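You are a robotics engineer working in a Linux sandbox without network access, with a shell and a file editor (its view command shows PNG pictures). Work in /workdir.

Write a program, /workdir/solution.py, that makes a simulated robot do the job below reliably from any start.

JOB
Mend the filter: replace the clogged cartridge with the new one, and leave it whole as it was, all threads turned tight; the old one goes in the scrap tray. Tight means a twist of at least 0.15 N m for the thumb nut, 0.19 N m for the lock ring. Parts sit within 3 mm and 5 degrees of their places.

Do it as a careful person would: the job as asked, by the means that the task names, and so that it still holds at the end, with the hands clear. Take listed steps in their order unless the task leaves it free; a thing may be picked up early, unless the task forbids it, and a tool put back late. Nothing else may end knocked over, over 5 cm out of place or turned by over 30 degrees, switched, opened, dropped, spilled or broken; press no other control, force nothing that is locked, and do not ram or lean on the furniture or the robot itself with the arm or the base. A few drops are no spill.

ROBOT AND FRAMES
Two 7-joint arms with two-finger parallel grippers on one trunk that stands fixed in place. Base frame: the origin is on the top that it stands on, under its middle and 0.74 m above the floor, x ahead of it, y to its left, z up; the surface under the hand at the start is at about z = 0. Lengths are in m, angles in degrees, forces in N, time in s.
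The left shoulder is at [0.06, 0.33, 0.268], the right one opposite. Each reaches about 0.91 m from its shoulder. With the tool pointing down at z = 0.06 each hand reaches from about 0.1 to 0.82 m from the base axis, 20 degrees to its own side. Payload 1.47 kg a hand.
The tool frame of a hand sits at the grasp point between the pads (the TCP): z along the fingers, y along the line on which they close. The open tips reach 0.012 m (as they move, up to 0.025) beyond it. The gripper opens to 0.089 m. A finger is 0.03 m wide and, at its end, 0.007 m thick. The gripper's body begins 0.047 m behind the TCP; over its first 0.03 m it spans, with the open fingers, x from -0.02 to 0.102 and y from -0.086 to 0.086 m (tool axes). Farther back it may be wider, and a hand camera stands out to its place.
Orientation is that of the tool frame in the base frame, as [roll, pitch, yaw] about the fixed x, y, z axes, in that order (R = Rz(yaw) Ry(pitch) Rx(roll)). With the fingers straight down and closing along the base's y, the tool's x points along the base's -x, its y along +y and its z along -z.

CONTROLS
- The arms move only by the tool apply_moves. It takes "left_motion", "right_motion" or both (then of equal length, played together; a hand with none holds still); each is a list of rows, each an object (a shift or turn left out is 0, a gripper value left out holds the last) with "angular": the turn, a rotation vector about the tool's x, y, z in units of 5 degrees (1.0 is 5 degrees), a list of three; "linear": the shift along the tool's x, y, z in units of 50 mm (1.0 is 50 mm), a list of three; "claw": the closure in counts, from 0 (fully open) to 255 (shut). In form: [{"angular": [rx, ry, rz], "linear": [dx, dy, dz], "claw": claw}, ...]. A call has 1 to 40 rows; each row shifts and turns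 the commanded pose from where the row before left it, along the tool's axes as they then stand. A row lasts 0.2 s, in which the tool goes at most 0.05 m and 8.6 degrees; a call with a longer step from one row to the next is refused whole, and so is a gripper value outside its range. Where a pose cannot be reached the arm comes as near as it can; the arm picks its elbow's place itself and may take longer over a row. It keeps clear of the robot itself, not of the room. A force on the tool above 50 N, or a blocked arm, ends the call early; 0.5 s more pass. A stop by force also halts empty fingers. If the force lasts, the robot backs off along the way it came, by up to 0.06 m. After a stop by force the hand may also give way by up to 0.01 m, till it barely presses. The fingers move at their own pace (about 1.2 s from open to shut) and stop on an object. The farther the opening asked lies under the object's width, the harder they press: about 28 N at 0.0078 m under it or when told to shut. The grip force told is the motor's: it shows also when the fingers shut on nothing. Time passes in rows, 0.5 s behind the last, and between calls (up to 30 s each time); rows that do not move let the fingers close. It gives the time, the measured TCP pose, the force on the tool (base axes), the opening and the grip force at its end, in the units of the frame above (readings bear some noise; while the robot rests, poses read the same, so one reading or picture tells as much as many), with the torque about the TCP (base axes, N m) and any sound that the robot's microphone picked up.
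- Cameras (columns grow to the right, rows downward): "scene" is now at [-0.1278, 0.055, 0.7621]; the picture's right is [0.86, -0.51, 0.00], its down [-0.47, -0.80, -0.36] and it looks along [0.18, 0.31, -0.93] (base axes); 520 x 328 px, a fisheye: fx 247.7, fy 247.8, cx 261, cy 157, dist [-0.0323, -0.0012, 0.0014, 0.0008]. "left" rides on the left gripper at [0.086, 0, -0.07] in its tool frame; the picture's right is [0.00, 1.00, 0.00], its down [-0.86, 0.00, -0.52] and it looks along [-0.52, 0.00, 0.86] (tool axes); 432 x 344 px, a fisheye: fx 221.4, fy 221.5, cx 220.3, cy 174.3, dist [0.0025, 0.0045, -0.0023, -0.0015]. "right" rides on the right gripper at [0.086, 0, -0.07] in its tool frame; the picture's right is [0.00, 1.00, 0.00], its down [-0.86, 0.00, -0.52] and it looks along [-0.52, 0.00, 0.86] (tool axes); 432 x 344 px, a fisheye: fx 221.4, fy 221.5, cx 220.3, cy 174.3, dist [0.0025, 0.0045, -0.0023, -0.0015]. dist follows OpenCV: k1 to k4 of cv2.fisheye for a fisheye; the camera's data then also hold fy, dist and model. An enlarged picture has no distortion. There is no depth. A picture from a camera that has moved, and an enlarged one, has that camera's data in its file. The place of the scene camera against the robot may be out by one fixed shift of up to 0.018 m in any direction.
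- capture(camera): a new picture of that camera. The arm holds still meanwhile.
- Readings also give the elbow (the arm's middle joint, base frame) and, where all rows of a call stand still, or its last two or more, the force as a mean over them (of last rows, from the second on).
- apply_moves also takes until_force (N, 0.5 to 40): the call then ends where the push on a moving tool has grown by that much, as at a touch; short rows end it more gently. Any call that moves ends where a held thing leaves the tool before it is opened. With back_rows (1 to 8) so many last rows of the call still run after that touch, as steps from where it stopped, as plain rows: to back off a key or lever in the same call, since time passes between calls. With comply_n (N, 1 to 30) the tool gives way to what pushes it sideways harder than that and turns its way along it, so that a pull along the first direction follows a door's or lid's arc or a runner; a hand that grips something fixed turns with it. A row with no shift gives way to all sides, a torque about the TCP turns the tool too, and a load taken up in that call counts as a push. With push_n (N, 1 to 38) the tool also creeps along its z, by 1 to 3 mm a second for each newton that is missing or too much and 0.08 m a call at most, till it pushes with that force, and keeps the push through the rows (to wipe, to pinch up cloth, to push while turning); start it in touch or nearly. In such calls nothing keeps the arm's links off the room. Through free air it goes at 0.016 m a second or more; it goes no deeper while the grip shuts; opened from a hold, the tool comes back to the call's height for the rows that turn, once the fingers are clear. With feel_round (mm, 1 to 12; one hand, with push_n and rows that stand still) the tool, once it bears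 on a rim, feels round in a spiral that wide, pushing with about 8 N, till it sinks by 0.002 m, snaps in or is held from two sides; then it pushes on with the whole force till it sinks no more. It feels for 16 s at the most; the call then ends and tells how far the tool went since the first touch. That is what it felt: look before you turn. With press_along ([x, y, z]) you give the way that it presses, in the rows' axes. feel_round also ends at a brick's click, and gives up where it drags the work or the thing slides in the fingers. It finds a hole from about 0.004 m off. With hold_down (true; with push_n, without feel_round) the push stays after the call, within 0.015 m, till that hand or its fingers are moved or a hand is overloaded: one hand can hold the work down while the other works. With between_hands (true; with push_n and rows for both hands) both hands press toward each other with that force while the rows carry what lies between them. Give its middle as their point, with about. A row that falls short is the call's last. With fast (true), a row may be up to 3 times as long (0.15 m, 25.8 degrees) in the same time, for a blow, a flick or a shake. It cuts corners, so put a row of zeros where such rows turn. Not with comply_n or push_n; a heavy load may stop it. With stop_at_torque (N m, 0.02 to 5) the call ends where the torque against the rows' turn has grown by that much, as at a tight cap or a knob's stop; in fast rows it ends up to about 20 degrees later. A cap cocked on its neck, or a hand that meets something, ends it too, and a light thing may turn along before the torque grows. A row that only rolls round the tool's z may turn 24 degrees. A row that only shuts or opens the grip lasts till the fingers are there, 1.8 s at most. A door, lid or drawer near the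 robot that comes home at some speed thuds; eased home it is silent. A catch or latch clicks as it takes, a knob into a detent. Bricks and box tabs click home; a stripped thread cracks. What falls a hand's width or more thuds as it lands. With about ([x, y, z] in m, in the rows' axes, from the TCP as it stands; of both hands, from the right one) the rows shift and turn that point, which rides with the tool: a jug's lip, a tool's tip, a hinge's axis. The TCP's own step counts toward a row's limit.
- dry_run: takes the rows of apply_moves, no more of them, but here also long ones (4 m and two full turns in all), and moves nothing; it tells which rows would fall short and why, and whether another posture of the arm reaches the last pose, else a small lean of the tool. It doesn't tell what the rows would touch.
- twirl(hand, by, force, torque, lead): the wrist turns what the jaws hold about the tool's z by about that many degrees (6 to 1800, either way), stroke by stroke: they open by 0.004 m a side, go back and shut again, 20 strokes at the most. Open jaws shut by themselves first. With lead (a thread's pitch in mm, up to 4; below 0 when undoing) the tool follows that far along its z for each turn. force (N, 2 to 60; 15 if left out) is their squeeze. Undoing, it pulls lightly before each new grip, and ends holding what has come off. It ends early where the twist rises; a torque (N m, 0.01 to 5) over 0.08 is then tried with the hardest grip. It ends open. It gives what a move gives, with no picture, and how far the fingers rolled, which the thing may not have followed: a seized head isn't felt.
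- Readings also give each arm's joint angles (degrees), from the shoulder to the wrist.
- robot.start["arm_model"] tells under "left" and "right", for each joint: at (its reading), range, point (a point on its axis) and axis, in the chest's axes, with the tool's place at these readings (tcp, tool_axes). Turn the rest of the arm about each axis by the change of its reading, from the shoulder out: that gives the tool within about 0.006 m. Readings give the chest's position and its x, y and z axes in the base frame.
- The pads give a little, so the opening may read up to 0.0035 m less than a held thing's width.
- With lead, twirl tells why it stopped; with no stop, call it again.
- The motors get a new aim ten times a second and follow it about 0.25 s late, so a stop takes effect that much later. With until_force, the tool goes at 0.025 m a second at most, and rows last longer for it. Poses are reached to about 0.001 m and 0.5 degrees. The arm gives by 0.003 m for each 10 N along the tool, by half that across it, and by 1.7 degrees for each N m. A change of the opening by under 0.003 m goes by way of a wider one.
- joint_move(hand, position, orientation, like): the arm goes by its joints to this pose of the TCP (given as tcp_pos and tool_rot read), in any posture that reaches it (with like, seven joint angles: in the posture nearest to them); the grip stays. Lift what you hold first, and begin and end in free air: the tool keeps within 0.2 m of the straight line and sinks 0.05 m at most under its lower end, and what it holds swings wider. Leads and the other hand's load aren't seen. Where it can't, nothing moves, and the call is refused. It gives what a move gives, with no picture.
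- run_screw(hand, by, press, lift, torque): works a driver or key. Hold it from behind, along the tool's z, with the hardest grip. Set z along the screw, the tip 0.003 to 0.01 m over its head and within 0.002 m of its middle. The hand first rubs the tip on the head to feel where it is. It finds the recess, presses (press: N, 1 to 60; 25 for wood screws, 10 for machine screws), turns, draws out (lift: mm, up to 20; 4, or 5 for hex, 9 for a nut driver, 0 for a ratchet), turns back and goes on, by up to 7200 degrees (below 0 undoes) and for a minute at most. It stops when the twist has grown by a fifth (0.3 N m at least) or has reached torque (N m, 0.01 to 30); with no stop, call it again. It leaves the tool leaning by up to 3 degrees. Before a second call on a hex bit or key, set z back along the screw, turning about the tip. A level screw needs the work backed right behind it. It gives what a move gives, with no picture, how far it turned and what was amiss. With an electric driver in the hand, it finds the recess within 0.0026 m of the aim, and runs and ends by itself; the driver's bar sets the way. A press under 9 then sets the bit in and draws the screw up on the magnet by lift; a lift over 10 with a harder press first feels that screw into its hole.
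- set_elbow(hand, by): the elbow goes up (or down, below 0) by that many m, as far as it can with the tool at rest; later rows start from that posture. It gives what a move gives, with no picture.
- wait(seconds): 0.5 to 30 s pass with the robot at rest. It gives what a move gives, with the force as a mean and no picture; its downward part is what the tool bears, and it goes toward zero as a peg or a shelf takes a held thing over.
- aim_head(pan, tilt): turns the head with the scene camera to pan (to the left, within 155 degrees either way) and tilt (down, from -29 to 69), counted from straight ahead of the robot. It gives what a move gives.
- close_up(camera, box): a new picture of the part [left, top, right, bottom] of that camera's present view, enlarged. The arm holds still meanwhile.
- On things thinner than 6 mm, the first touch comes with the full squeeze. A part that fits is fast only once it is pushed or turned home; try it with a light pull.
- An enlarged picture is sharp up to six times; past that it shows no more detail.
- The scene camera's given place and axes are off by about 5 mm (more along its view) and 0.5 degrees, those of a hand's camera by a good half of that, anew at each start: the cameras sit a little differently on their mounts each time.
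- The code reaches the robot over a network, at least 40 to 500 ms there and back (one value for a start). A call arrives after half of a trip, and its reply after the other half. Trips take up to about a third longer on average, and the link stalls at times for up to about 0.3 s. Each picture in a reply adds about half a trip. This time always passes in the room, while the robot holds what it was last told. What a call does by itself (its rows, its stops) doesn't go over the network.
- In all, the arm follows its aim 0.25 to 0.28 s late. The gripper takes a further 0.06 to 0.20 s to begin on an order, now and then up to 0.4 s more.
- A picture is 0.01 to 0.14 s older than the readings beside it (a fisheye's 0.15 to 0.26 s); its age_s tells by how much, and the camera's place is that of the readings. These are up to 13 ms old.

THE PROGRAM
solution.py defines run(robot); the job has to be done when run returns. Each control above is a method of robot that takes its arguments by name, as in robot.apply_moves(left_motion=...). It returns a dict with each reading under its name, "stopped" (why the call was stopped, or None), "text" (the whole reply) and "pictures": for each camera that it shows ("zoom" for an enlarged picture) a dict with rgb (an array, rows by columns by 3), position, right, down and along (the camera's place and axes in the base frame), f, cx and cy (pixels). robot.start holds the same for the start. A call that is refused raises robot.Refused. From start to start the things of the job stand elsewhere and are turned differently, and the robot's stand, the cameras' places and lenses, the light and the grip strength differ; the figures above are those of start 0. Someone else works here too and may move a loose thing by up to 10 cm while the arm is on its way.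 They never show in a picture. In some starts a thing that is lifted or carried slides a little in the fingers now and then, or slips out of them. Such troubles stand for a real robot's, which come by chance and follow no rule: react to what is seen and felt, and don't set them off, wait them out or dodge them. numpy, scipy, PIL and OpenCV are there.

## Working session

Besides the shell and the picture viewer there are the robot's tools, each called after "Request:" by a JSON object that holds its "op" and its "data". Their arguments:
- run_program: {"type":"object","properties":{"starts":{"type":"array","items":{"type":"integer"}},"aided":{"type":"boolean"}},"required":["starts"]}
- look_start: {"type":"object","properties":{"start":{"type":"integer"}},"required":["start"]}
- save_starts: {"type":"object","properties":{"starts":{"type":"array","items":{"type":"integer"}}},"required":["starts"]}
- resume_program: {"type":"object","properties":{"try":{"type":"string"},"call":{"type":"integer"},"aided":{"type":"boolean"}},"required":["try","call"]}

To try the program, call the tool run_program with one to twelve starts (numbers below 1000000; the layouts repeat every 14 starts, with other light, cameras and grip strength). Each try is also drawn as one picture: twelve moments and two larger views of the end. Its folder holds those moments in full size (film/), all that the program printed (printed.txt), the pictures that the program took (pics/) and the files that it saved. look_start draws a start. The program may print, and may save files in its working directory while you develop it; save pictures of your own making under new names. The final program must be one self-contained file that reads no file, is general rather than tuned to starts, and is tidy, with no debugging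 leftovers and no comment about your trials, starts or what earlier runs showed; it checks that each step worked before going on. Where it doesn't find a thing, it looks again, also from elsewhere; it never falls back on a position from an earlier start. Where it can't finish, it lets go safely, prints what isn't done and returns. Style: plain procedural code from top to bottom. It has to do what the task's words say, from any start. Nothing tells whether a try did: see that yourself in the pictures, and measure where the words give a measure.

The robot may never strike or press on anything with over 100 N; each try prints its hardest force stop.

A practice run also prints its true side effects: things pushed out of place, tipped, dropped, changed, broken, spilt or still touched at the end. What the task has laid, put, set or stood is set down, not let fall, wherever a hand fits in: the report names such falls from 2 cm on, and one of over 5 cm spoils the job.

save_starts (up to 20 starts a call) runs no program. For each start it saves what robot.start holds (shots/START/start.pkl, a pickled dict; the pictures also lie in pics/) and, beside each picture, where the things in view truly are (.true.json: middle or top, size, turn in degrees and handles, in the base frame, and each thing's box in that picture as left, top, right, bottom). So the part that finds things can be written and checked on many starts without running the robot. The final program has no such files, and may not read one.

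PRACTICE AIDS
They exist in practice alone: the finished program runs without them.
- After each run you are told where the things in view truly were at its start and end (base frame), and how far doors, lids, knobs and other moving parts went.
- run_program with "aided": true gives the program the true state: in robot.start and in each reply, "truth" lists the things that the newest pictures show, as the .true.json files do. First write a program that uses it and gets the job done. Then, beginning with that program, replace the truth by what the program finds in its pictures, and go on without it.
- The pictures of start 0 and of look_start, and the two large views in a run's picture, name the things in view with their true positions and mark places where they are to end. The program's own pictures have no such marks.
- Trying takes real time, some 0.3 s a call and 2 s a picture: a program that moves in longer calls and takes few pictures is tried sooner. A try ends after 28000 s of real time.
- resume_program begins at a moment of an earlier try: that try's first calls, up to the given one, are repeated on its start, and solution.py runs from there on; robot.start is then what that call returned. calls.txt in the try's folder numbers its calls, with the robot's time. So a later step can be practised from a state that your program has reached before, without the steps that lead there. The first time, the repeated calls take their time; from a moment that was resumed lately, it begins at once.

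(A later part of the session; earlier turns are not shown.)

Request:
{"op": "run_program", "data": {"starts": [112,113,115,117,118,121,122,123], "aided": true}}

```text
start 112: the program ran to its end; ended at 1096 s after 587 calls; force stops 0; side effects: none; picture: runs/033_start112/film.png
truly, at the start (base frame, m): cartridge middle [0.255, 0.126, 0.022], turned -27.0 degrees; baffle disc middle [0.277, 0.26, 0.106], turned -90.0 degrees; filter bowl middle [0.277, 0.26, 0.104], turned -90.0 degrees; thumb nut middle [0.277, 0.26, 0.118], turned -90.0 degrees; lock ring middle [0.277, 0.26, 0.053], turned -90.0 degrees; clogged cartridge middle [0.277, 0.26, 0.079], turned -90.0 degrees; scrap tray top [0.248, 0.46, 0.004], turned 159.0 degrees; filter leaflet middle [0.473, 0.14, 0.133], turned -77.0 degrees; scrap tray middle [0.248, 0.46, 0.018], turned 159.0 degrees; spacer sleeve middle [0.329, -0.205, 0.016], turned -90.0 degrees; round locating stop middle [0.259, -0.16, 0.014], turned -90.0 degrees
truly, at the end (base frame, m): cartridge middle [0.255, 0.126, 0.022], turned -27.0 degrees; filter bowl middle [0.146, 0.102, 0.021], turned -95.0 degrees; thumb nut middle [0.277, 0.26, 0.118], turned -90.0 degrees; lock ring middle [0.206, 0.166, 0.009], turned -22.0 degrees; scrap tray top [0.248, 0.46, 0.004], turned 159.0 degrees; spacer sleeve middle [0.329, -0.265, 0.016], turned -90.0 degrees; rest pad middle [0.261, -0.277, 0.006], turned -90.0 degrees; spacer sleeve middle [0.329, -0.205, 0.016], turned -90.0 degrees; rest pad middle [0.261, -0.219, 0.006], turned -90.0 degrees; filter leaflet middle [0.473, 0.14, 0.133], turned -77.0 degrees; round locating stop middle [0.259, -0.16, 0.014], turned -90.0 degrees; pine rail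 blank middle [0.184, -0.203, 0.01], turned -90.0 degrees; scrap tray middle [0.248, 0.46, 0.018], turned 159.0 degrees; jig leaflet middle [0.555, -0.495, 0.133], turned -90.0 degrees
308.6 INJECT bowl 2
311.9 Trying again: the bowl slipped out of the fingers.
371.0 Trying again: stopped while reaching for the bowl: stopped in row 24 (left hand): the forc
385.2 Trying again: stopped while reaching for the bowl: stopped in row 24 (left hand): the forc
527.9 Trying again: the arm finds no way to its goal.
537.5 Trying again: the arm finds no way to its goal.
607.5 Trying again: the arm finds no way to its goal.
610.0 Trying again: the arm finds no way to its goal.
689.7 Trying again: the arm finds no way to its goal.
694.5 Trying again: the arm finds no way to its goal.
694.5 Trying again: the hand has no room for the bowl.
756.0 Trying again: the arm finds no way to its goal.
763.6 Trying again: the arm finds no way to its goal.
1016.0 Trying again: stopped while reaching for the bowl: out of reach.
1082.6 Trying again: the arm finds no way to its goal.
1087.2 Giving up: the arm finds no way to its goal. Not done: take off the lock ring and the bowl

start 113: the program ran to its end; ended at 1498 s after 886 calls; force stops 0; side effects: none; picture: runs/033_start113/film.png
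truly, at the start (base frame, m): cartridge middle [0.205, 0.36, 0.022], turned 71.0 degrees; baffle disc middle [0.277, 0.26, 0.106], turned -90.0 degrees; filter bowl middle [0.277, 0.26, 0.104], turned -90.0 degrees; thumb nut middle [0.277, 0.26, 0.118], turned -90.0 degrees; lock ring middle [0.277, 0.26, 0.053], turned -90.0 degrees; clogged cartridge middle [0.277, 0.26, 0.079], turned -90.0 degrees; scrap tray top [0.148, 0.493, 0.004], turned -103.0 degrees; filter leaflet middle [0.458, 0.377, 0.133], turned -79.0 degrees; spacer sleeve middle [0.329, -0.205, 0.016], turned -90.0 degrees; round locating stop middle [0.259, -0.16, 0.014], turned -90.0 degrees
truly, at the end (base frame, m): cartridge middle [0.277, 0.26, 0.079], turned 48.0 degrees; baffle disc middle [0.278, 0.26, 0.106], turned -90.0 degrees; filter bowl middle [0.277, 0.259, 0.104], turned -91.0 degrees; thumb nut middle [0.277, 0.26, 0.118], turned -98.0 degrees; lock ring middle [0.277, 0.26, 0.052], turned -122.0 degrees; clogged cartridge middle [0.149, 0.497, 0.017], turned -169.0 degrees; scrap tray top [0.148, 0.494, 0.004], turned -103.0 degrees; filter leaflet middle [0.458, 0.377, 0.133], turned -79.0 degrees; spacer sleeve middle [0.329, -0.265, 0.016], turned -90.0 degrees; rest pad middle [0.261, -0.277, 0.006], turned -90.0 degrees; spacer sleeve middle [0.329, -0.205, 0.016], turned -90.0 degrees; rest pad middle [0.261, -0.219, 0.006], turned -90.0 degrees; round locating stop middle [0.259, -0.16, 0.014], turned -90.0 degrees; pine rail blank middle [0.184, -0.203, 0.01], turned -90.0 degrees; scrap tray middle [0.148, 0.494, 0.018], turned -103.0 degrees; jig leaflet middle [0.555, -0.495, 0.133], turned -90.0 degrees
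515.6 INJECT thumb nut 4
518.0 Trying again: the thumb nut slipped out of the fingers.
550.0 Trying again: the thumb nut resists being lifted.
655.8 INJECT old cartridge 6
658.8 Trying again: the old cartridge slipped out of the fingers.
815.6 INJECT new cartridge 7
818.2 Trying again: the new cartridge slipped out of the fingers.
1498.2 The filter is mended.

start 115: the program ran to its end; ended at 1627 s after 907 calls; force stops 0; side effects: filter nut on the floor; picture: runs/033_start115/film.png
truly, at the start (base frame, m): cartridge middle [0.344, 0.337, 0.022], turned 122.0 degrees; baffle disc middle [0.277, 0.26, 0.106], turned -90.0 degrees; filter bowl middle [0.277, 0.26, 0.104], turned -90.0 degrees; thumb nut middle [0.277, 0.26, 0.118], turned -90.0 degrees; lock ring middle [0.277, 0.26, 0.053], turned -90.0 degrees; clogged cartridge middle [0.277, 0.26, 0.079], turned -90.0 degrees; scrap tray top [0.215, 0.421, 0.004], turned 172.0 degrees; filter leaflet middle [0.538, 0.296, 0.133], turned -95.0 degrees; scrap tray middle [0.215, 0.421, 0.018], turned 172.0 degrees; round locating stop middle [0.259, -0.16, 0.014], turned -90.0 degrees; spacer sleeve middle [0.329, -0.205, 0.016], turned -90.0 degrees
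truly, at the end (base frame, m): cartridge middle [0.344, 0.337, 0.022], turned 122.0 degrees; baffle disc middle [0.277, 0.26, 0.106], turned -86.0 degrees; filter bowl middle [0.301, 0.132, 0.052], turned -60.0 degrees; lock ring middle [0.301, 0.132, 0.009], turned -59.0 degrees; clogged cartridge middle [0.277, 0.26, 0.079], turned -90.0 degrees; scrap tray top [0.215, 0.421, 0.004], turned 172.0 degrees; spacer sleeve middle [0.329, -0.265, 0.016], turned -90.0 degrees; rest pad middle [0.261, -0.277, 0.006], turned -90.0 degrees; spacer sleeve middle [0.329, -0.205, 0.016], turned -90.0 degrees; rest pad middle [0.261, -0.219, 0.006], turned -90.0 degrees; round locating stop middle [0.259, -0.16, 0.014], turned -90.0 degrees; pine rail blank middle [0.184, -0.203, 0.01], turned -90.0 degrees; filter leaflet middle [0.538, 0.296, 0.133], turned -95.0 degrees; scrap tray middle [0.215, 0.421, 0.018], turned 172.0 degrees; jig leaflet middle [0.555, -0.495, 0.133], turned -90.0 degrees
476.9 INJECT thumb nut 4
482.2 Trying again: the thumb nut slipped out of the fingers.
564.9 Trying again: the thumb nut cannot be found.
652.8 Trying again: the thumb nut cannot be found.
742.0 Trying again: the thumb nut cannot be found.
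829.5 Trying again: the thumb nut cannot be found.
909.1 Trying again: the thumb nut cannot be found.
988.0 Trying again: the thumb nut cannot be found.
1067.0 Trying again: the thumb nut cannot be found.
1147.7 Trying again: the thumb nut cannot be found.
1222.2 Trying again: the thumb nut cannot be found.
1304.3 Trying again: the thumb nut cannot be found.
1383.5 Trying again: the thumb nut cannot be found.
1462.4 Trying again: the thumb nut cannot be found.
1542.4 Trying again: the thumb nut cannot be found.
1620.5 Giving up: the thumb nut cannot be found. Not done: take off the thumb nut, take off the b

start 117: the program ran to its end; ended at 1392 s after 795 calls; force stops 0; side effects: none; picture: runs/033_start117/film.png
truly, at the start (base frame, m): cartridge middle [0.1, 0.19, 0.022], turned -37.0 degrees; baffle disc middle [0.277, 0.16, 0.106], turned -90.0 degrees; filter bowl middle [0.277, 0.16, 0.104], turned -90.0 degrees; thumb nut middle [0.277, 0.16, 0.118], turned -90.0 degrees; lock ring middle [0.277, 0.16, 0.053], turned -90.0 degrees; clogged cartridge middle [0.277, 0.16, 0.079], turned -90.0 degrees; scrap tray top [0.292, 0.319, 0.004], turned 158.0 degrees; filter leaflet middle [0.541, 0.184, 0.133], turned -76.0 degrees; scrap tray middle [0.292, 0.319, 0.018], turned 158.0 degrees
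truly, at the end (base frame, m): cartridge middle [0.277, 0.16, 0.079], turned -133.0 degrees; baffle disc middle [0.277, 0.16, 0.106], turned -90.0 degrees; filter bowl middle [0.277, 0.159, 0.104], turned 158.0 degrees; thumb nut middle [0.277, 0.16, 0.118], turned 177.0 degrees; lock ring middle [0.277, 0.16, 0.052], turned 126.0 degrees; clogged cartridge middle [0.292, 0.321, 0.026], turned -90.0 degrees; scrap tray top [0.292, 0.319, 0.004], turned 158.0 degrees; spacer sleeve middle [0.329, -0.305, 0.016], turned -90.0 degrees; round locating stop middle [0.259, -0.26, 0.014], turned -90.0 degrees; scrap tray middle [0.292, 0.319, 0.018], turned 158.0 degrees; spacer sleeve middle [0.329, -0.365, 0.016], turned -90.0 degrees; rest pad middle [0.261, -0.319, 0.006], turned -90.0 degrees; rest pad middle [0.261, -0.377, 0.006], turned -90.0 degrees; pine rail blank middle [0.184, -0.303, 0.01], turned -90.0 degrees; filter leaflet middle [0.541, 0.184, 0.133], turned -76.0 degrees
588.1 INJECT new cartridge 7
591.0 Trying again: the new cartridge slipped out of the fingers.
795.2 INJECT thumb nut 9
797.7 Trying again: the thumb nut slipped out of the fingers.
1060.3 INJECT bowl 11
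1063.0 Trying again: the bowl slipped out of the fingers.
1392.1 The filter is mended.

start 118: the program ran to its end; ended at 1445 s after 718 calls; force stops 0; side effects: none; picture: runs/033_start118/film.png
truly, at the start (base frame, m): cartridge middle [0.134, 0.082, 0.022], turned -13.0 degrees; baffle disc middle [0.238, 0.059, 0.106], turned -135.0 degrees; filter bowl middle [0.238, 0.059, 0.104], turned -135.0 degrees; thumb nut middle [0.238, 0.059, 0.118], turned -135.0 degrees; lock ring middle [0.238, 0.059, 0.053], turned -135.0 degrees; clogged cartridge middle [0.238, 0.059, 0.079], turned -135.0 degrees; scrap tray top [0.214, 0.282, 0.004], turned 171.0 degrees; filter leaflet middle [0.489, -0.013, 0.133], turned -148.0 degrees; scrap tray middle [0.214, 0.282, 0.018], turned 171.0 degrees
truly, at the end (base frame, m): cartridge middle [0.239, 0.059, 0.079], turned -14.0 degrees; baffle disc middle [0.239, 0.059, 0.106], turned -135.0 degrees; filter bowl middle [0.238, 0.059, 0.104], turned 113.0 degrees; thumb nut middle [0.238, 0.059, 0.118], turned -7.0 degrees; lock ring middle [0.238, 0.059, 0.052], turned 85.0 degrees; clogged cartridge middle [0.217, 0.285, 0.017], turned -106.0 degrees; scrap tray top [0.214, 0.282, 0.004], turned 171.0 degrees; scrap tray middle [0.214, 0.282, 0.018], turned 171.0 degrees; filter leaflet middle [0.489, -0.013, 0.133], turned -148.0 degrees
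616.4 INJECT old cartridge 6
619.0 Trying again: the old cartridge slipped out of the fingers.
774.3 INJECT new cartridge 7
777.5 Trying again: the new cartridge slipped out of the fingers.
1147.5 INJECT bowl 11
1150.4 Trying again: the bowl slipped out of the fingers.
1444.5 The filter is mended.

start 121: the program did not end by itself; ended at 586 s after 302 calls; force stops 0; side effects: none; picture: runs/033_start121/film.png
truly, at the start (base frame, m): cartridge middle [0.276, 0.045, 0.022], turned 34.0 degrees; baffle disc middle [0.277, 0.16, 0.106], turned -90.0 degrees; filter bowl middle [0.277, 0.16, 0.104], turned -90.0 degrees; thumb nut middle [0.277, 0.16, 0.118], turned -90.0 degrees; lock ring middle [0.277, 0.16, 0.053], turned -90.0 degrees; clogged cartridge middle [0.277, 0.16, 0.079], turned -90.0 degrees; scrap tray top [0.219, 0.358, 0.004], turned -150.0 degrees; filter leaflet middle [0.531, 0.101, 0.133], turned -79.0 degrees; scrap tray middle [0.219, 0.358, 0.018], turned -150.0 degrees
truly, at the end (base frame, m): cartridge middle [0.276, 0.045, 0.022], turned 34.0 degrees; baffle disc middle [0.277, 0.16, 0.106], turned -90.0 degrees; filter bowl middle [0.186, 0.039, 0.022], turned -131.0 degrees; thumb nut middle [0.277, 0.16, 0.118], turned -90.0 degrees; lock ring middle [0.156, 0.125, 0.009], turned -97.0 degrees; clogged cartridge middle [0.277, 0.16, 0.079], turned -90.0 degrees; scrap tray top [0.219, 0.358, 0.004], turned -150.0 degrees; round locating stop middle [0.259, -0.26, 0.014], turned -90.0 degrees; spacer sleeve middle [0.329, -0.305, 0.016], turned -90.0 degrees; spacer sleeve middle [0.329, -0.365, 0.016], turned -90.0 degrees; rest pad middle [0.261, -0.319, 0.006], turned -90.0 degrees; rest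 pad middle [0.261, -0.377, 0.006], turned -90.0 degrees; pine rail blank middle [0.184, -0.303, 0.01], turned -90.0 degrees; filter leaflet middle [0.531, 0.101, 0.133], turned -79.0 degrees
317.0 INJECT bowl 2
320.1 Trying again: the bowl slipped out of the fingers.
381.5 Trying again: the bowl is not where it was set down.
487.4 Trying again: the arm finds no way to its goal.
501.8 Trying again: the arm finds no way to its goal.

start 122: the simulator could not run this start; take another

start 123: the program ran to its end; ended at 2359 s after 1098 calls; force stops 0; side effects: none; picture: runs/033_start123/film.png
truly, at the start (base frame, m): cartridge middle [0.086, 0.048, 0.022], turned -67.0 degrees; baffle disc middle [0.168, -0.012, 0.106], turned -135.0 degrees; filter bowl middle [0.168, -0.012, 0.104], turned -135.0 degrees; thumb nut middle [0.168, -0.012, 0.118], turned -135.0 degrees; lock ring middle [0.168, -0.012, 0.053], turned -135.0 degrees; clogged cartridge middle [0.168, -0.012, 0.079], turned -135.0 degrees; scrap tray top [0.243, 0.253, 0.004], turned -106.0 degrees; filter leaflet middle [0.388, -0.059, 0.133], turned -144.0 degrees; scrap tray middle [0.243, 0.253, 0.018], turned -106.0 degrees
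truly, at the end (base frame, m): cartridge middle [0.086, 0.048, 0.022], turned -67.0 degrees; baffle disc middle [0.168, -0.012, 0.106], turned -135.0 degrees; filter bowl middle [0.168, -0.012, 0.104], turned -100.0 degrees; thumb nut middle [0.168, -0.012, 0.118], turned -135.0 degrees; lock ring middle [0.168, -0.012, 0.059], turned -85.0 degrees; clogged cartridge middle [0.168, -0.012, 0.079], turned -135.0 degrees; scrap tray top [0.243, 0.253, 0.004], turned -106.0 degrees; scrap tray middle [0.243, 0.253, 0.018], turned -106.0 degrees; filter leaflet middle [0.388, -0.059, 0.133], turned -144.0 degrees
325.8 INJECT bowl 2
330.1 Trying again: the bowl slipped out of the fingers.
467.2 Trying again: the bowl cannot be found.
612.4 Trying again: the bowl cannot be found.
757.5 Trying again: the bowl cannot be found.
895.8 Trying again: the bowl cannot be found.
1030.1 Trying again: the bowl cannot be found.
1176.8 Trying again: the bowl cannot be found.
1320.7 Trying again: the bowl cannot be found.
1460.5 Trying again: the bowl cannot be found.
1604.8 Trying again: the bowl cannot be found.
1749.9 Trying again: the bowl cannot be found.
1900.1 Trying again: the bowl cannot be found.
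2050.8 Trying again: the bowl cannot be found.
2200.6 Trying again: the bowl cannot be found.
2344.8 Giving up: the bowl cannot be found. Not done: take off the lock ring and the bowl, measur
```

```bash
cd /workdir; wc -l src/*.py; cat src/00_head.py src/10_geom.py src/20_pics.py
```

```text
   87 src/00_head.py
   44 src/10_geom.py
  313 src/20_pics.py
  111 src/30_robot.py
  321 src/40_plan.py
  222 src/50_look.py
  416 src/60_work.py
 1514 total
"""Replace the clogged cartridge of the air filter.

The lock ring is turned with a slanted grip from the side; the bowl, which carries the loose ring on its
flange, the thumb nut, the baffle disc and the cartridges are handled from above.
Lengths are in metres, angles in degrees, places in the base frame.
"""
from contextlib import suppress
from functools import cache
from itertools import product

import cv2
import numpy as np
from scipy import ndimage
from scipy.optimize import least_squares
from scipy.spatial import cKDTree
from scipy.spatial.transform import Rotation

HANDS = ("left", "right")
UP = np.array([0.0, 0.0, 1.0])

# The hand: its widest opening, the arm's give per newton, the pads' middle beyond the TCP, the camera's place,
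# the joint angles within which the arm keeps its posture, shoulder and elbow angles at which the wrist
# can swing round high above the bench, and balls that enclose the hand.
WIDEST = 0.089
GIVE = np.array([0.00015, 0.00015, 0.0003])
PAD_MIDDLE = 0.012
HAND_CAMERA = np.array([0.086, 0.0, -0.07])
EASY_RANGE = np.array([160, 60, 160, 167, 160, 100, 161])
RAISED_ARMS = ((-45, 135), (-20, 100), (-45, 105))
HAND_BALLS = np.array(
    [(0, side * y, z, radius) for side in (-1, 1)
     for y, z, radius in ((0.025, 0.005, 0.016), (0.045, -0.025, 0.018), (0.066, -0.06, 0.022), (0.02, -0.08, 0.035))]
    + [(0.092, 0, -0.084, 0.021), (0.055, 0, -0.11, 0.018), (-0.038, 0, -0.1, 0.025), (0, 0, -0.135, 0.053)])

# The leans that a grip from above may have, the two between which a fallen part is tipped up,
# and how far a part may slide down in the fingers and still be held.
LEANS = (0, -15, -25, -35, 15, 30, 45)
TIP_LEANS = (-35, 45)
SLIDE = 0.025

# The parts. Heights count from a part's foot, which lies at "seat" in the whole filter; "grip" is the TCP's height.
# In pictures a part is known by its "shape", cylinders (radius, from, to), and by its "marks" (material, offset
# toward the camera, offset to each side, from, to, weight). "tilts" are the ways it can come to rest, each with how
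# clearly its edges then show; it may also be PROPPED against something. An "even" part has no upside down.
CARTRIDGE = {"width": 0.026, "radius": 0.013, "height": 0.044, "seat": 0.057, "grip": 0.04,
             "shape": ((0.0128, 0.003, 0.041), (0.0127, 0, 0.003), (0.0127, 0.041, 0.044), (0.0043, 0, 0.044)),
             "tilts": {0: 0.72, 90: 0.68}, "even": True}
PARTS = {
    "bowl": {"width": 0.042, "radius": 0.029, "height": 0.103, "seat": 0.052, "grip": 0.073,
             "shape": ((0.021, 0.015, 0.0735), (0.0047, 0.092, 0.0957), (0.003, 0.0957, 0.1018)), "dome": 0.0735,
             "marks": (("dark", 0, 0.025, 0.002, 0.045, 1), ("glass", 0, 0.015, 0.06, 0.065, 0.8),
                       ("brass", 0, 0.001, 0.093, 0.098, 0.5)),
             "tilts": {0: 0.55, 96: 0.3}, "even": False},
    "thumb nut": {"width": 0.025, "radius": 0.013, "height": 0.015, "seat": 0.111, "grip": 0.0275,
                  "shape": ((0.012, 0.0046, 0.0146), (0.0067, 0, 0.0046), (0.0032, 0, 0.015)),
                  "marks": (("brass", 0, 0.008, 0.009, 0.01, 1),), "tilts": {0: 0.75, 90: 0.62, 180: 0.6}, "even": False},
    "baffle disc": {"width": 0.032, "radius": 0.016, "height": 0.01, "seat": 0.101, "grip": 0.026,
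                    "shape": ((0.0155, 0, 0.01), (0.0045, 0, 0.01)),
                    "marks": (("red", 0, 0.011, 0.005, 0.005, 1),), "tilts": {0: 0.75, 90: 0.7}, "even": True},
    "old cartridge": dict(CARTRIDGE, marks=(("brown", 0.008, 0.007, 0.007, 0.037, 1), ("dark", 0, 0.009, 0.002, 0.042, 0.5))),
    "new cartridge": dict(CARTRIDGE, marks=(("paper", 0.008, 0.007, 0.007, 0.037, 1), ("dark", 0, 0.009, 0.002, 0.042, 0.5))),
}
PROPPED = dict.fromkeys((30, 45, 60, 120, 135, 150), 0.76)
SEEN, SURE = 0.6, 0.8
ROD_TOP = 0.122
TRAY_FLOOR = 0.004
SCREW = np.array([0.03825, 0.0332, 0.0075])

# The threads: the TCP's height on the tight part, the thread's length in degrees, the twist to tighten with,
# the angles of the last firm strokes after that twist is met, and the degrees per row while the part runs free.
THREADS = {
    "lock ring": {"width": 0.0565, "grip": 0.068, "pitch": 0.002, "length": 1080, "twist": 0.3, "nips": (7,), "pace": 6},
    "thumb nut": {"width": 0.025, "grip": 0.1385, "pitch": 0.001, "length": 2160, "twist": 0.18, "nips": (150, 150), "pace": 20},
}
RING_GRIP = THREADS["lock ring"]["grip"]
NUT_STROKE = 3 * 360 / 14

# The map of the bench.
CELL = 0.004
GRID = np.stack(np.meshgrid(np.arange(-0.3, 0.9, CELL), np.arange(-0.8, 0.8, CELL), indexing="ij"), -1)

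# What the program knows at the moment: readings, aims, the map and the places of the things.
state = {}


class Setback(Exception):
    """A step went wrong in a way that another attempt may mend."""


# ---------------------------------------------------------------- geometry

def turn_z(angle):
    return Rotation.from_euler("z", angle, degrees=True).as_matrix()


def tool_axes(heading, lean=0.0):
    """Fingers down, the camera's side toward heading; with a lean the fingers point toward heading too."""
    return Rotation.from_euler("yz", [-lean, heading], degrees=True).as_matrix() @ np.diag([1.0, -1.0, -1.0])


def tilted(tilt, yaw):
    return Rotation.from_euler("yz", [tilt, yaw], degrees=True).apply(UP)


def at_height(place, z):
    return np.array([place[0], place[1], z])


def apart(places, place):
    return np.linalg.norm(np.asarray(places)[..., :2] - np.asarray(place)[:2], axis=-1)


def bearing(vector):
    return np.degrees(np.arctan2(vector[1], vector[0]))


def wrap(angle):
    return (angle + 180.0) % 360.0 - 180.0


def unit(vectors):
    return vectors / (np.linalg.norm(vectors, axis=-1, keepdims=True) + 1e-12)


def circle(radius, z=0.0, count=12):
    angles = np.arange(count) * 2 * np.pi / count
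    return np.stack([radius * np.cos(angles), radius * np.sin(angles), np.full(count, z)], -1)


def lattice(xs, ys, zs):
    return np.array([(x, y, z) for x in xs for y in ys for z in zs], float)


# ---------------------------------------------------------------- pictures

def project(picture, points):
    offset = np.asarray(points, float) - picture["position"]
    x, y, z = offset @ picture["right"], offset @ picture["down"], offset @ picture["along"]
    if "dist" in picture:
        radius = np.hypot(x, y) + 1e-12
        angle = np.minimum(np.arctan2(radius, z), 1.4)
        scale = angle * np.polyval([*picture["dist"][::-1], 1.0], angle ** 2) / radius
    else:
        scale = 1.0 / np.maximum(z, 1e-6)
    return np.stack([picture["cx"] + picture["f"] * scale * x,
                     picture["cy"] + picture.get("fy", picture["f"]) * scale * y], -1)


def sample(image, pixels):
    count = pixels.size // 2
    table = np.resize(np.clip(pixels, -100, 2000).astype(np.float32), (count // 500 + 1, 500, 2))
    values = cv2.remap(image, table, None, cv2.INTER_LINEAR).reshape(-1, *image.shape[2:])
    return values[:count].reshape(pixels.shape[:-1] + image.shape[2:])


def log_colours(picture):
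    """Red against green, blue against green and brightness, on a scale that ignores the light's strength."""
    logs = np.log(cv2.GaussianBlur(picture["rgb"].astype(np.float32), (0, 0), 0.7) + 6)
    return np.dstack([logs[..., 0] - logs[..., 1], logs[..., 2] - logs[..., 1], logs.mean(2)])


def open_view(picture):
    """The pixels that show neither the lens's rim nor the camera's own open gripper."""
    rows, columns = np.indices(picture["rgb"].shape[:2])
    if "dist" not in picture:
        return np.ones(rows.shape, np.float32)
    u, v = (columns - picture["cx"]) / picture["f"], (rows - picture["cy"]) / picture["f"]
    free = np.hypot(u, v) < 1.0
    if picture["camera"] != "scene":
        free &= (v < 0.55) & ~((v > 0.15) & (abs(u) > 0.3) & (abs(u) < 0.42 + v))
    return free.astype(np.float32)


def learn_bench_colour(pictures):
    """Each camera's colour of the bench: the yellowest large surface in front of the robot."""
    front = lattice(np.arange(0.05, 0.4, 0.01), np.arange(-0.3, 0.3, 0.01), [0.0])
    for camera in {picture["camera"] for picture in pictures}:
        colours = []
        for picture in pictures:
            if picture["camera"] == camera:
                pixels = project(picture, front)
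                colours.append(sample(log_colours(picture), pixels)[sample(open_view(picture), pixels) > 0.99])
        colours = np.vstack(colours)
        blueness = np.percentile(colours[:, 1], 20)
        for _ in range(4):
            bench = np.median(colours[abs(colours[:, 1] - blueness) < 0.04], 0)
            blueness = bench[1]
        state["bench colour"][camera] = bench


def materials(picture):
    """For each material, how much each pixel looks like it, from 0 to 1."""
    if "materials" not in picture:
        red, blue, light = np.moveaxis(log_colours(picture) - state["bench colour"][picture["camera"]], -1, 0)

        def over(value, low, high):
            return np.clip((value - low) / (high - low), 0, 1)

        looks = {
            "bench": over(abs(red), 0.1, 0.06) * over(abs(blue), 0.08, 0.05) * over(light, -1.0, -0.7),
            "red": over(red, 0.25, 0.55) * over(blue, -0.15, 0.0),
            "blue": over(blue - red, 0.5, 0.8),
            "brass": over(blue, -0.15, -0.45) * over(red, 0.4, 0.3),
            "brown": over(blue, -0.05, -0.25) * over(red, 0.1, 0.25),
            "dark": over(light, -0.45, -0.85) * over(abs(red), 0.3, 0.2) * over(abs(blue - 0.12), 0.3, 0.2),
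            "pale": over(abs(blue - 0.16), 0.13, 0.09) * over(abs(red), 0.2, 0.15) * over(light, -0.6, -0.3),
            "paper": over(abs(blue - 0.1), 0.25, 0.18) * over(abs(red), 0.2, 0.15) * over(light, -0.8, -0.5),
            "glass": over(blue - red, 0.08, 0.16) * over(blue - red, 0.8, 0.65),
            "print": over(cv2.blur(abs(light - cv2.blur(light, (7, 7))), (17, 17)), 0.02, 0.05),
            "any": 1.0,
        }
        visible = open_view(picture)
        picture["materials"] = {name: (look * visible).astype(np.float32) for name, look in looks.items()}
    return picture["materials"]


def layer(pictures, z, cells=GRID):
    """For each material, the share of the pictures that show it at height z over each cell."""
    points = np.dstack([cells, np.full(cells.shape[:2], z)])
    sums = {}
    for picture in pictures:
        pixels = project(picture, points)
        for name, image in materials(picture).items():
            sums[name] = sums.get(name, 0) + sample(image, pixels)
    views = np.maximum(sums["any"], min(len(pictures), 3))
    return {name: total / views for name, total in sums.items()}


def spread(share, offsets):
    """The mean of a map over a pattern of offsets, around each cell."""
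    steps = np.rint(np.asarray(offsets)[:, :2] / CELL).astype(int)
    pad = abs(steps).max()
    padded = np.pad(share, pad)
    rows, columns = share.shape
    return sum(padded[pad + i:pad + i + rows, pad + j:pad + j + columns] for i, j in steps) / len(steps)


def peak(score, cells=GRID):
    index = np.unravel_index(np.argmax(score), score.shape)
    return float(score[index]), cells[index]


def best_of(finds):
    return max(finds, key=lambda found: found[0])


def best_turn(score_at, yaws, cells=GRID):
    """The best (score, place, yaw) of a pattern that may be turned."""
    return best_of((*peak(score_at(turn_z(yaw).T), cells), yaw) for yaw in yaws)


# ---------------------------------------------------------------- finding things from afar

def spot_filter(pictures):
    plate = spread(layer(pictures, 0.005)["blue"], circle(0.04, count=24))
    ring = spread(layer(pictures, 0.055)["dark"], circle(0.026))
    nut = spread(layer(pictures, 0.125)["brass"], circle(0.006))
    nipple = spread(layer(pictures, 0.148)["brass"], circle(0.003))
    return peak((plate * ring * nut * nipple) ** 0.25)


def spot_tray(pictures, cells=GRID):
    red = layer(pictures, 0.025, cells)["red"]
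    inside = lattice(np.linspace(-0.058, 0.058, 9), np.linspace(-0.043, 0.043, 7), [0])
    outside = np.vstack([lattice([-0.08, 0.08], np.linspace(-0.04, 0.04, 5), [0]),
                         lattice(np.linspace(-0.06, 0.06, 7), [-0.065, 0.065], [0])])
    return best_turn(lambda turn: spread(red, inside @ turn) - spread(red, outside @ turn), range(0, 180, 6), cells)


def cartridge_score(pictures, cells=GRID):
    top = layer(pictures, 0.044, cells)
    side = layer(pictures, 0.012, cells)["pale"]
    return spread(top["dark"], circle(0.006)) * (1 - spread(top["dark"], circle(0.022))) ** 4 \
        * np.sqrt(spread(side, circle(0.004)) * spread(top["bench"], circle(0.026)))


def spot_leaflets(pictures):
    """The printed cards that stand on the bench: the middle of each one's front edge and the way it leans."""
    heights = (0.03, 0.09, 0.15, 0.21)
    levels = [layer(pictures, z) for z in heights]
    cards = [level["print"] * (0.5 + 0.5 * level["pale"]) - level["bench"] for level in levels]
    ground = layer(pictures, 0.0)["bench"]
    across = np.linspace(-0.19, 0.19, 9)
    left = np.ones(ground.shape, np.float32)

    def score_at(turn):
        card = sum(spread(share, lattice([z / 2], across, [0]) @ turn) for share, z in zip(cards, heights))
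        edge = spread(ground, lattice([-0.012], across, [0]) @ turn) - spread(ground, lattice([0.012], across, [0]) @ turn)
        return (card / len(heights) + edge) / 2 * left

    found = []
    for _ in range(2):
        score, place, yaw = best_turn(score_at, range(0, 360, 4))
        found.append((score, place, yaw))
        left = left * (np.linalg.norm(GRID - place, axis=-1) > 0.3)
    return found


# ---------------------------------------------------------------- measuring things from near by

def square(place, reach, step):
    ticks = np.arange(-reach, reach + step / 2, step)
    return np.stack(np.meshgrid(ticks, ticks, [0.0], indexing="ij"), -1)[:, :, 0] + place


@cache
def edge_model(name, angle):
    """The edge points that a part shows at an angle to its axis (from its middle, x facing the camera), and their directions."""
    part, points, directions = PARTS[name], [], []
    view = Rotation.from_euler("y", angle, degrees=True).as_matrix()
    for radius, low, high in part["shape"]:
        for z in (low, high):
            axes = view if z == part.get("dome") else np.eye(3)
            rim = circle(radius, count=int(300 * radius ** 0.5)) @ axes.T
            rim = rim[rim[:, 2] >= 0]
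            points.append(rim + z * UP)
            directions.append(np.cross(axes[:, 2], rim) / radius)
        points.append(lattice([radius ** 2 / 0.2], [-radius, radius], np.arange(low + 0.001, high, 0.002)))
        directions.append(0 * points[-1] + UP)
    points, middle = np.vstack(points), part["height"] / 2 * UP
    rays = points + unit(middle + 0.15 * view[:, 2] - points) * np.geomspace(0.001, 0.06, 10)[:, None, None]
    hidden = np.any([(apart(rays, [0, 0]) < radius - 0.0002) & (rays[..., 2] > low) & (rays[..., 2] < high)
                     for radius, low, high in part["shape"]], (0, 1))
    return points[~hidden] - middle, np.vstack(directions)[~hidden]


def edge_field(picture, blur):
    """For each pixel, the direction across the edge there (as a doubled angle) times its strength from 0 to 1."""
    colours = cv2.GaussianBlur(log_colours(picture), (0, 0), blur) * np.float32([1, 1, 0.7]) * blur
    slope = cv2.Sobel(colours, -1, 1, 0) + 1j * cv2.Sobel(colours, -1, 0, 1)
    strength = np.linalg.norm(slope, axis=2) + 1e-6
    field = (slope ** 2).sum(2) / strength / (strength + 0.25) * open_view(picture)
    return np.dstack([field.real, field.imag]).astype(np.float32)


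def facing(picture, poses):
    """For poses (middle, axis) of a part: its axes with x toward the camera, and the camera's angle from its axis."""
    sight = unit(picture["position"] - poses[:, :3])
    across = unit(np.cross(poses[:, 3:], sight))
    angle = np.degrees(np.arccos(np.clip((sight * poses[:, 3:]).sum(1), -1, 1)))
    return np.stack([np.cross(across, poses[:, 3:]), across, poses[:, 3:]], 1), angle


def colour_match(picture, name, poses):
    """How well the marks of a part in each of the poses show, from 0 to 1; seen end-on, those on its side are hidden."""
    (axes, angles), match = facing(picture, poses), 1.0
    for material, front, side, low, high, weight in PARTS[name]["marks"]:
        pairs = lattice([front], [-side, side], np.arange(low, high + 0.001, 0.005) - PARTS[name]["height"] / 2)
        looks = sample(materials(picture)[material], project(picture, poses[:, None, :3] + pairs @ axes))
        match *= 1 - weight * (1 - looks.reshape(len(poses), 2, -1).mean(1).max(1)) * ((angles > 10) | (front == 0))
    return match


def edge_match(picture, field, name, poses):
    """How well the edges of a part in each of the poses lie on those of the picture."""
    axes, angles = facing(picture, poses)
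    angles, scores = np.rint(angles / 4) * 4, np.zeros(len(poses))
    for angle in np.unique(angles):
        (points, directions), some = edge_model(name, angle), angles == angle
        pixels, ahead = (project(picture, poses[some, None, :3] + (points + step * directions) @ axes[some]) for step in (0, 0.0002))
        agreement = -(sample(field, pixels) @ [1, -1j] * (unit(ahead - pixels) @ [1, 1j]) ** 2).real
        scores[some] = agreement.mean(1)
    return scores


def polish(picture, name, poses, step, swing):
    """The score and the pose that explain the picture best, from a grid of poses that is made finer and finer."""
    scale = picture["f"] / np.median(np.linalg.norm(poses[:, :3] - picture["position"], axis=1))
    while True:
        field = edge_field(picture, max(0.7, 0.6 * step * scale, 0.0003 * scale))
        scores = edge_match(picture, field, name, poses) * np.minimum(0.25 + 1.5 * colour_match(picture, name, poses), 1)
        poses = poses[np.argsort(-scores)[:40]]
        if step * scale < 0.7:
            return scores.max(), poses[0]
        step, swing = step / 2, swing / 2
        finer = [np.c_[poses[:, :3] + shift, poses[:, 3:] @ turn_z(yaw)]
                 for shift in lattice([-step, 0, step], [-step, 0, step], [0]) for yaw in (-swing, 0, swing)]
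        poses = np.unique(np.vstack(finer).round(7), axis=0)


def middle_height(name, axis):
    """How high the middle of a resting part is above its support."""
    return (PARTS[name]["width"] * np.hypot(*axis[:2]) + PARTS[name]["height"] * abs(axis[2])) / 2


def fit(picture, name, feet, step, tilts):
    """The best (score, foot, axis) of a part that rests at one of the places; a plain sight of it scores about 1."""
    found, feet, swing = [], feet.reshape(-1, 3), min(np.degrees(4 * step / PARTS[name]["height"]), 15)
    for tilt, usual in tilts.items():
        axes = [tilted(tilt, yaw) for yaw in np.arange(0, 360 if tilt % 180 else 1, swing)]
        lift = middle_height(name, axes[0]) * UP
        poses = np.vstack([np.c_[feet + lift, np.tile(axis, (len(feet), 1))] for axis in axes])
        score, best = polish(picture, name, poses[np.argsort(-colour_match(picture, name, poses))[:8000]], step, swing)
        found.append((score / usual, best[:3] - lift, best[3:]))
    return best_of(found)


def measure(view, name, guess):
    """The (score, foot, axis) of a part near the guess, from an enlarged picture: standing, else lying, else propped."""
    height, tilts = PARTS[name]["height"], PARTS[name]["tilts"].items()
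    picture = look_closely(view, guess + 0.45 * height * UP, 0.02 + height / 2)
    step = max(0.001, height / 60)
    feet = square(guess, 10 * step, step)
    found = fit(picture, name, feet, step, {tilt: usual for tilt, usual in tilts if tilt % 180 == 0})
    if guess[2] < 0.02 and found[0] < SURE:
        found = best_of([found, fit(picture, name, feet, step, {tilt: usual for tilt, usual in tilts if tilt % 180})])
    if guess[2] < 0.02 and found[0] < 0.95 and name != "bowl":
        found = best_of([found, fit(picture, name, feet, step, PROPPED)])
    return found


def spot_screws(picture):
    """Where the screws of the filter's plate appear: light heads with a dark socket."""
    step = 0.00025
    points = square(at_height(state["filter"], SCREW[2]), 0.065, step)
    light = sample(np.log(picture["rgb"][..., 0].astype(np.float32) + 10), project(picture, points))
    radius = np.linalg.norm(square(0, 0.005, step), axis=-1)
    socket, head, plate = (cv2.filter2D(light, -1, kernel / kernel.sum()) for kernel in (
        1.0 * (radius < 0.0013), np.exp(-((radius - 0.0028) / 0.0005) ** 2), np.exp(-((radius - 0.0045) / 0.0004) ** 2)))
    weight = np.maximum(np.minimum(head - socket, 2 * (head - plate)) - 0.8, 0)
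    blobs, count = ndimage.label(weight)
    return [np.average(points[blobs == blob], 0, weight[blobs == blob]) for blob in range(1, count + 1)]


def fit_screws(pictures):
    """The filter's axis and the camera's shift on its mount, from views of the screws from several sides."""
    sights = [(picture, screw) for picture in pictures for screw in spot_screws(picture)
              if abs(np.hypot(*(screw - state["filter"])[:2]) - np.hypot(*SCREW[:2])) < 0.015]
    if len(sights) < 2 * len(pictures):
        return None

    def misses(unknown):
        screws = at_height(unknown / 1000, 0) + lattice([-1, 1], [-1, 1], [1]) * SCREW @ turn_z(unknown[2]).T
        gaps = []
        for picture, seen in sights:
            offsets = project(picture, screws - picture["tool"] @ unknown[3:] / 1000) - project(picture, seen)
            gaps.append(offsets[np.argmin(np.linalg.norm(offsets, axis=1))])
        return np.r_[np.ravel(gaps), unknown[3:] / 10]

    fit = min((least_squares(misses, [*state["filter"][:2] * 1000, yaw, 0, 0, 0], loss="soft_l1") for yaw in range(0, 180, 30)),
              key=lambda result: result.cost)
    if np.percentile(abs(fit.fun), 75) > 2:
        return None
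    return at_height(fit.x / 1000, 0), fit.x[3:] / 1000
```

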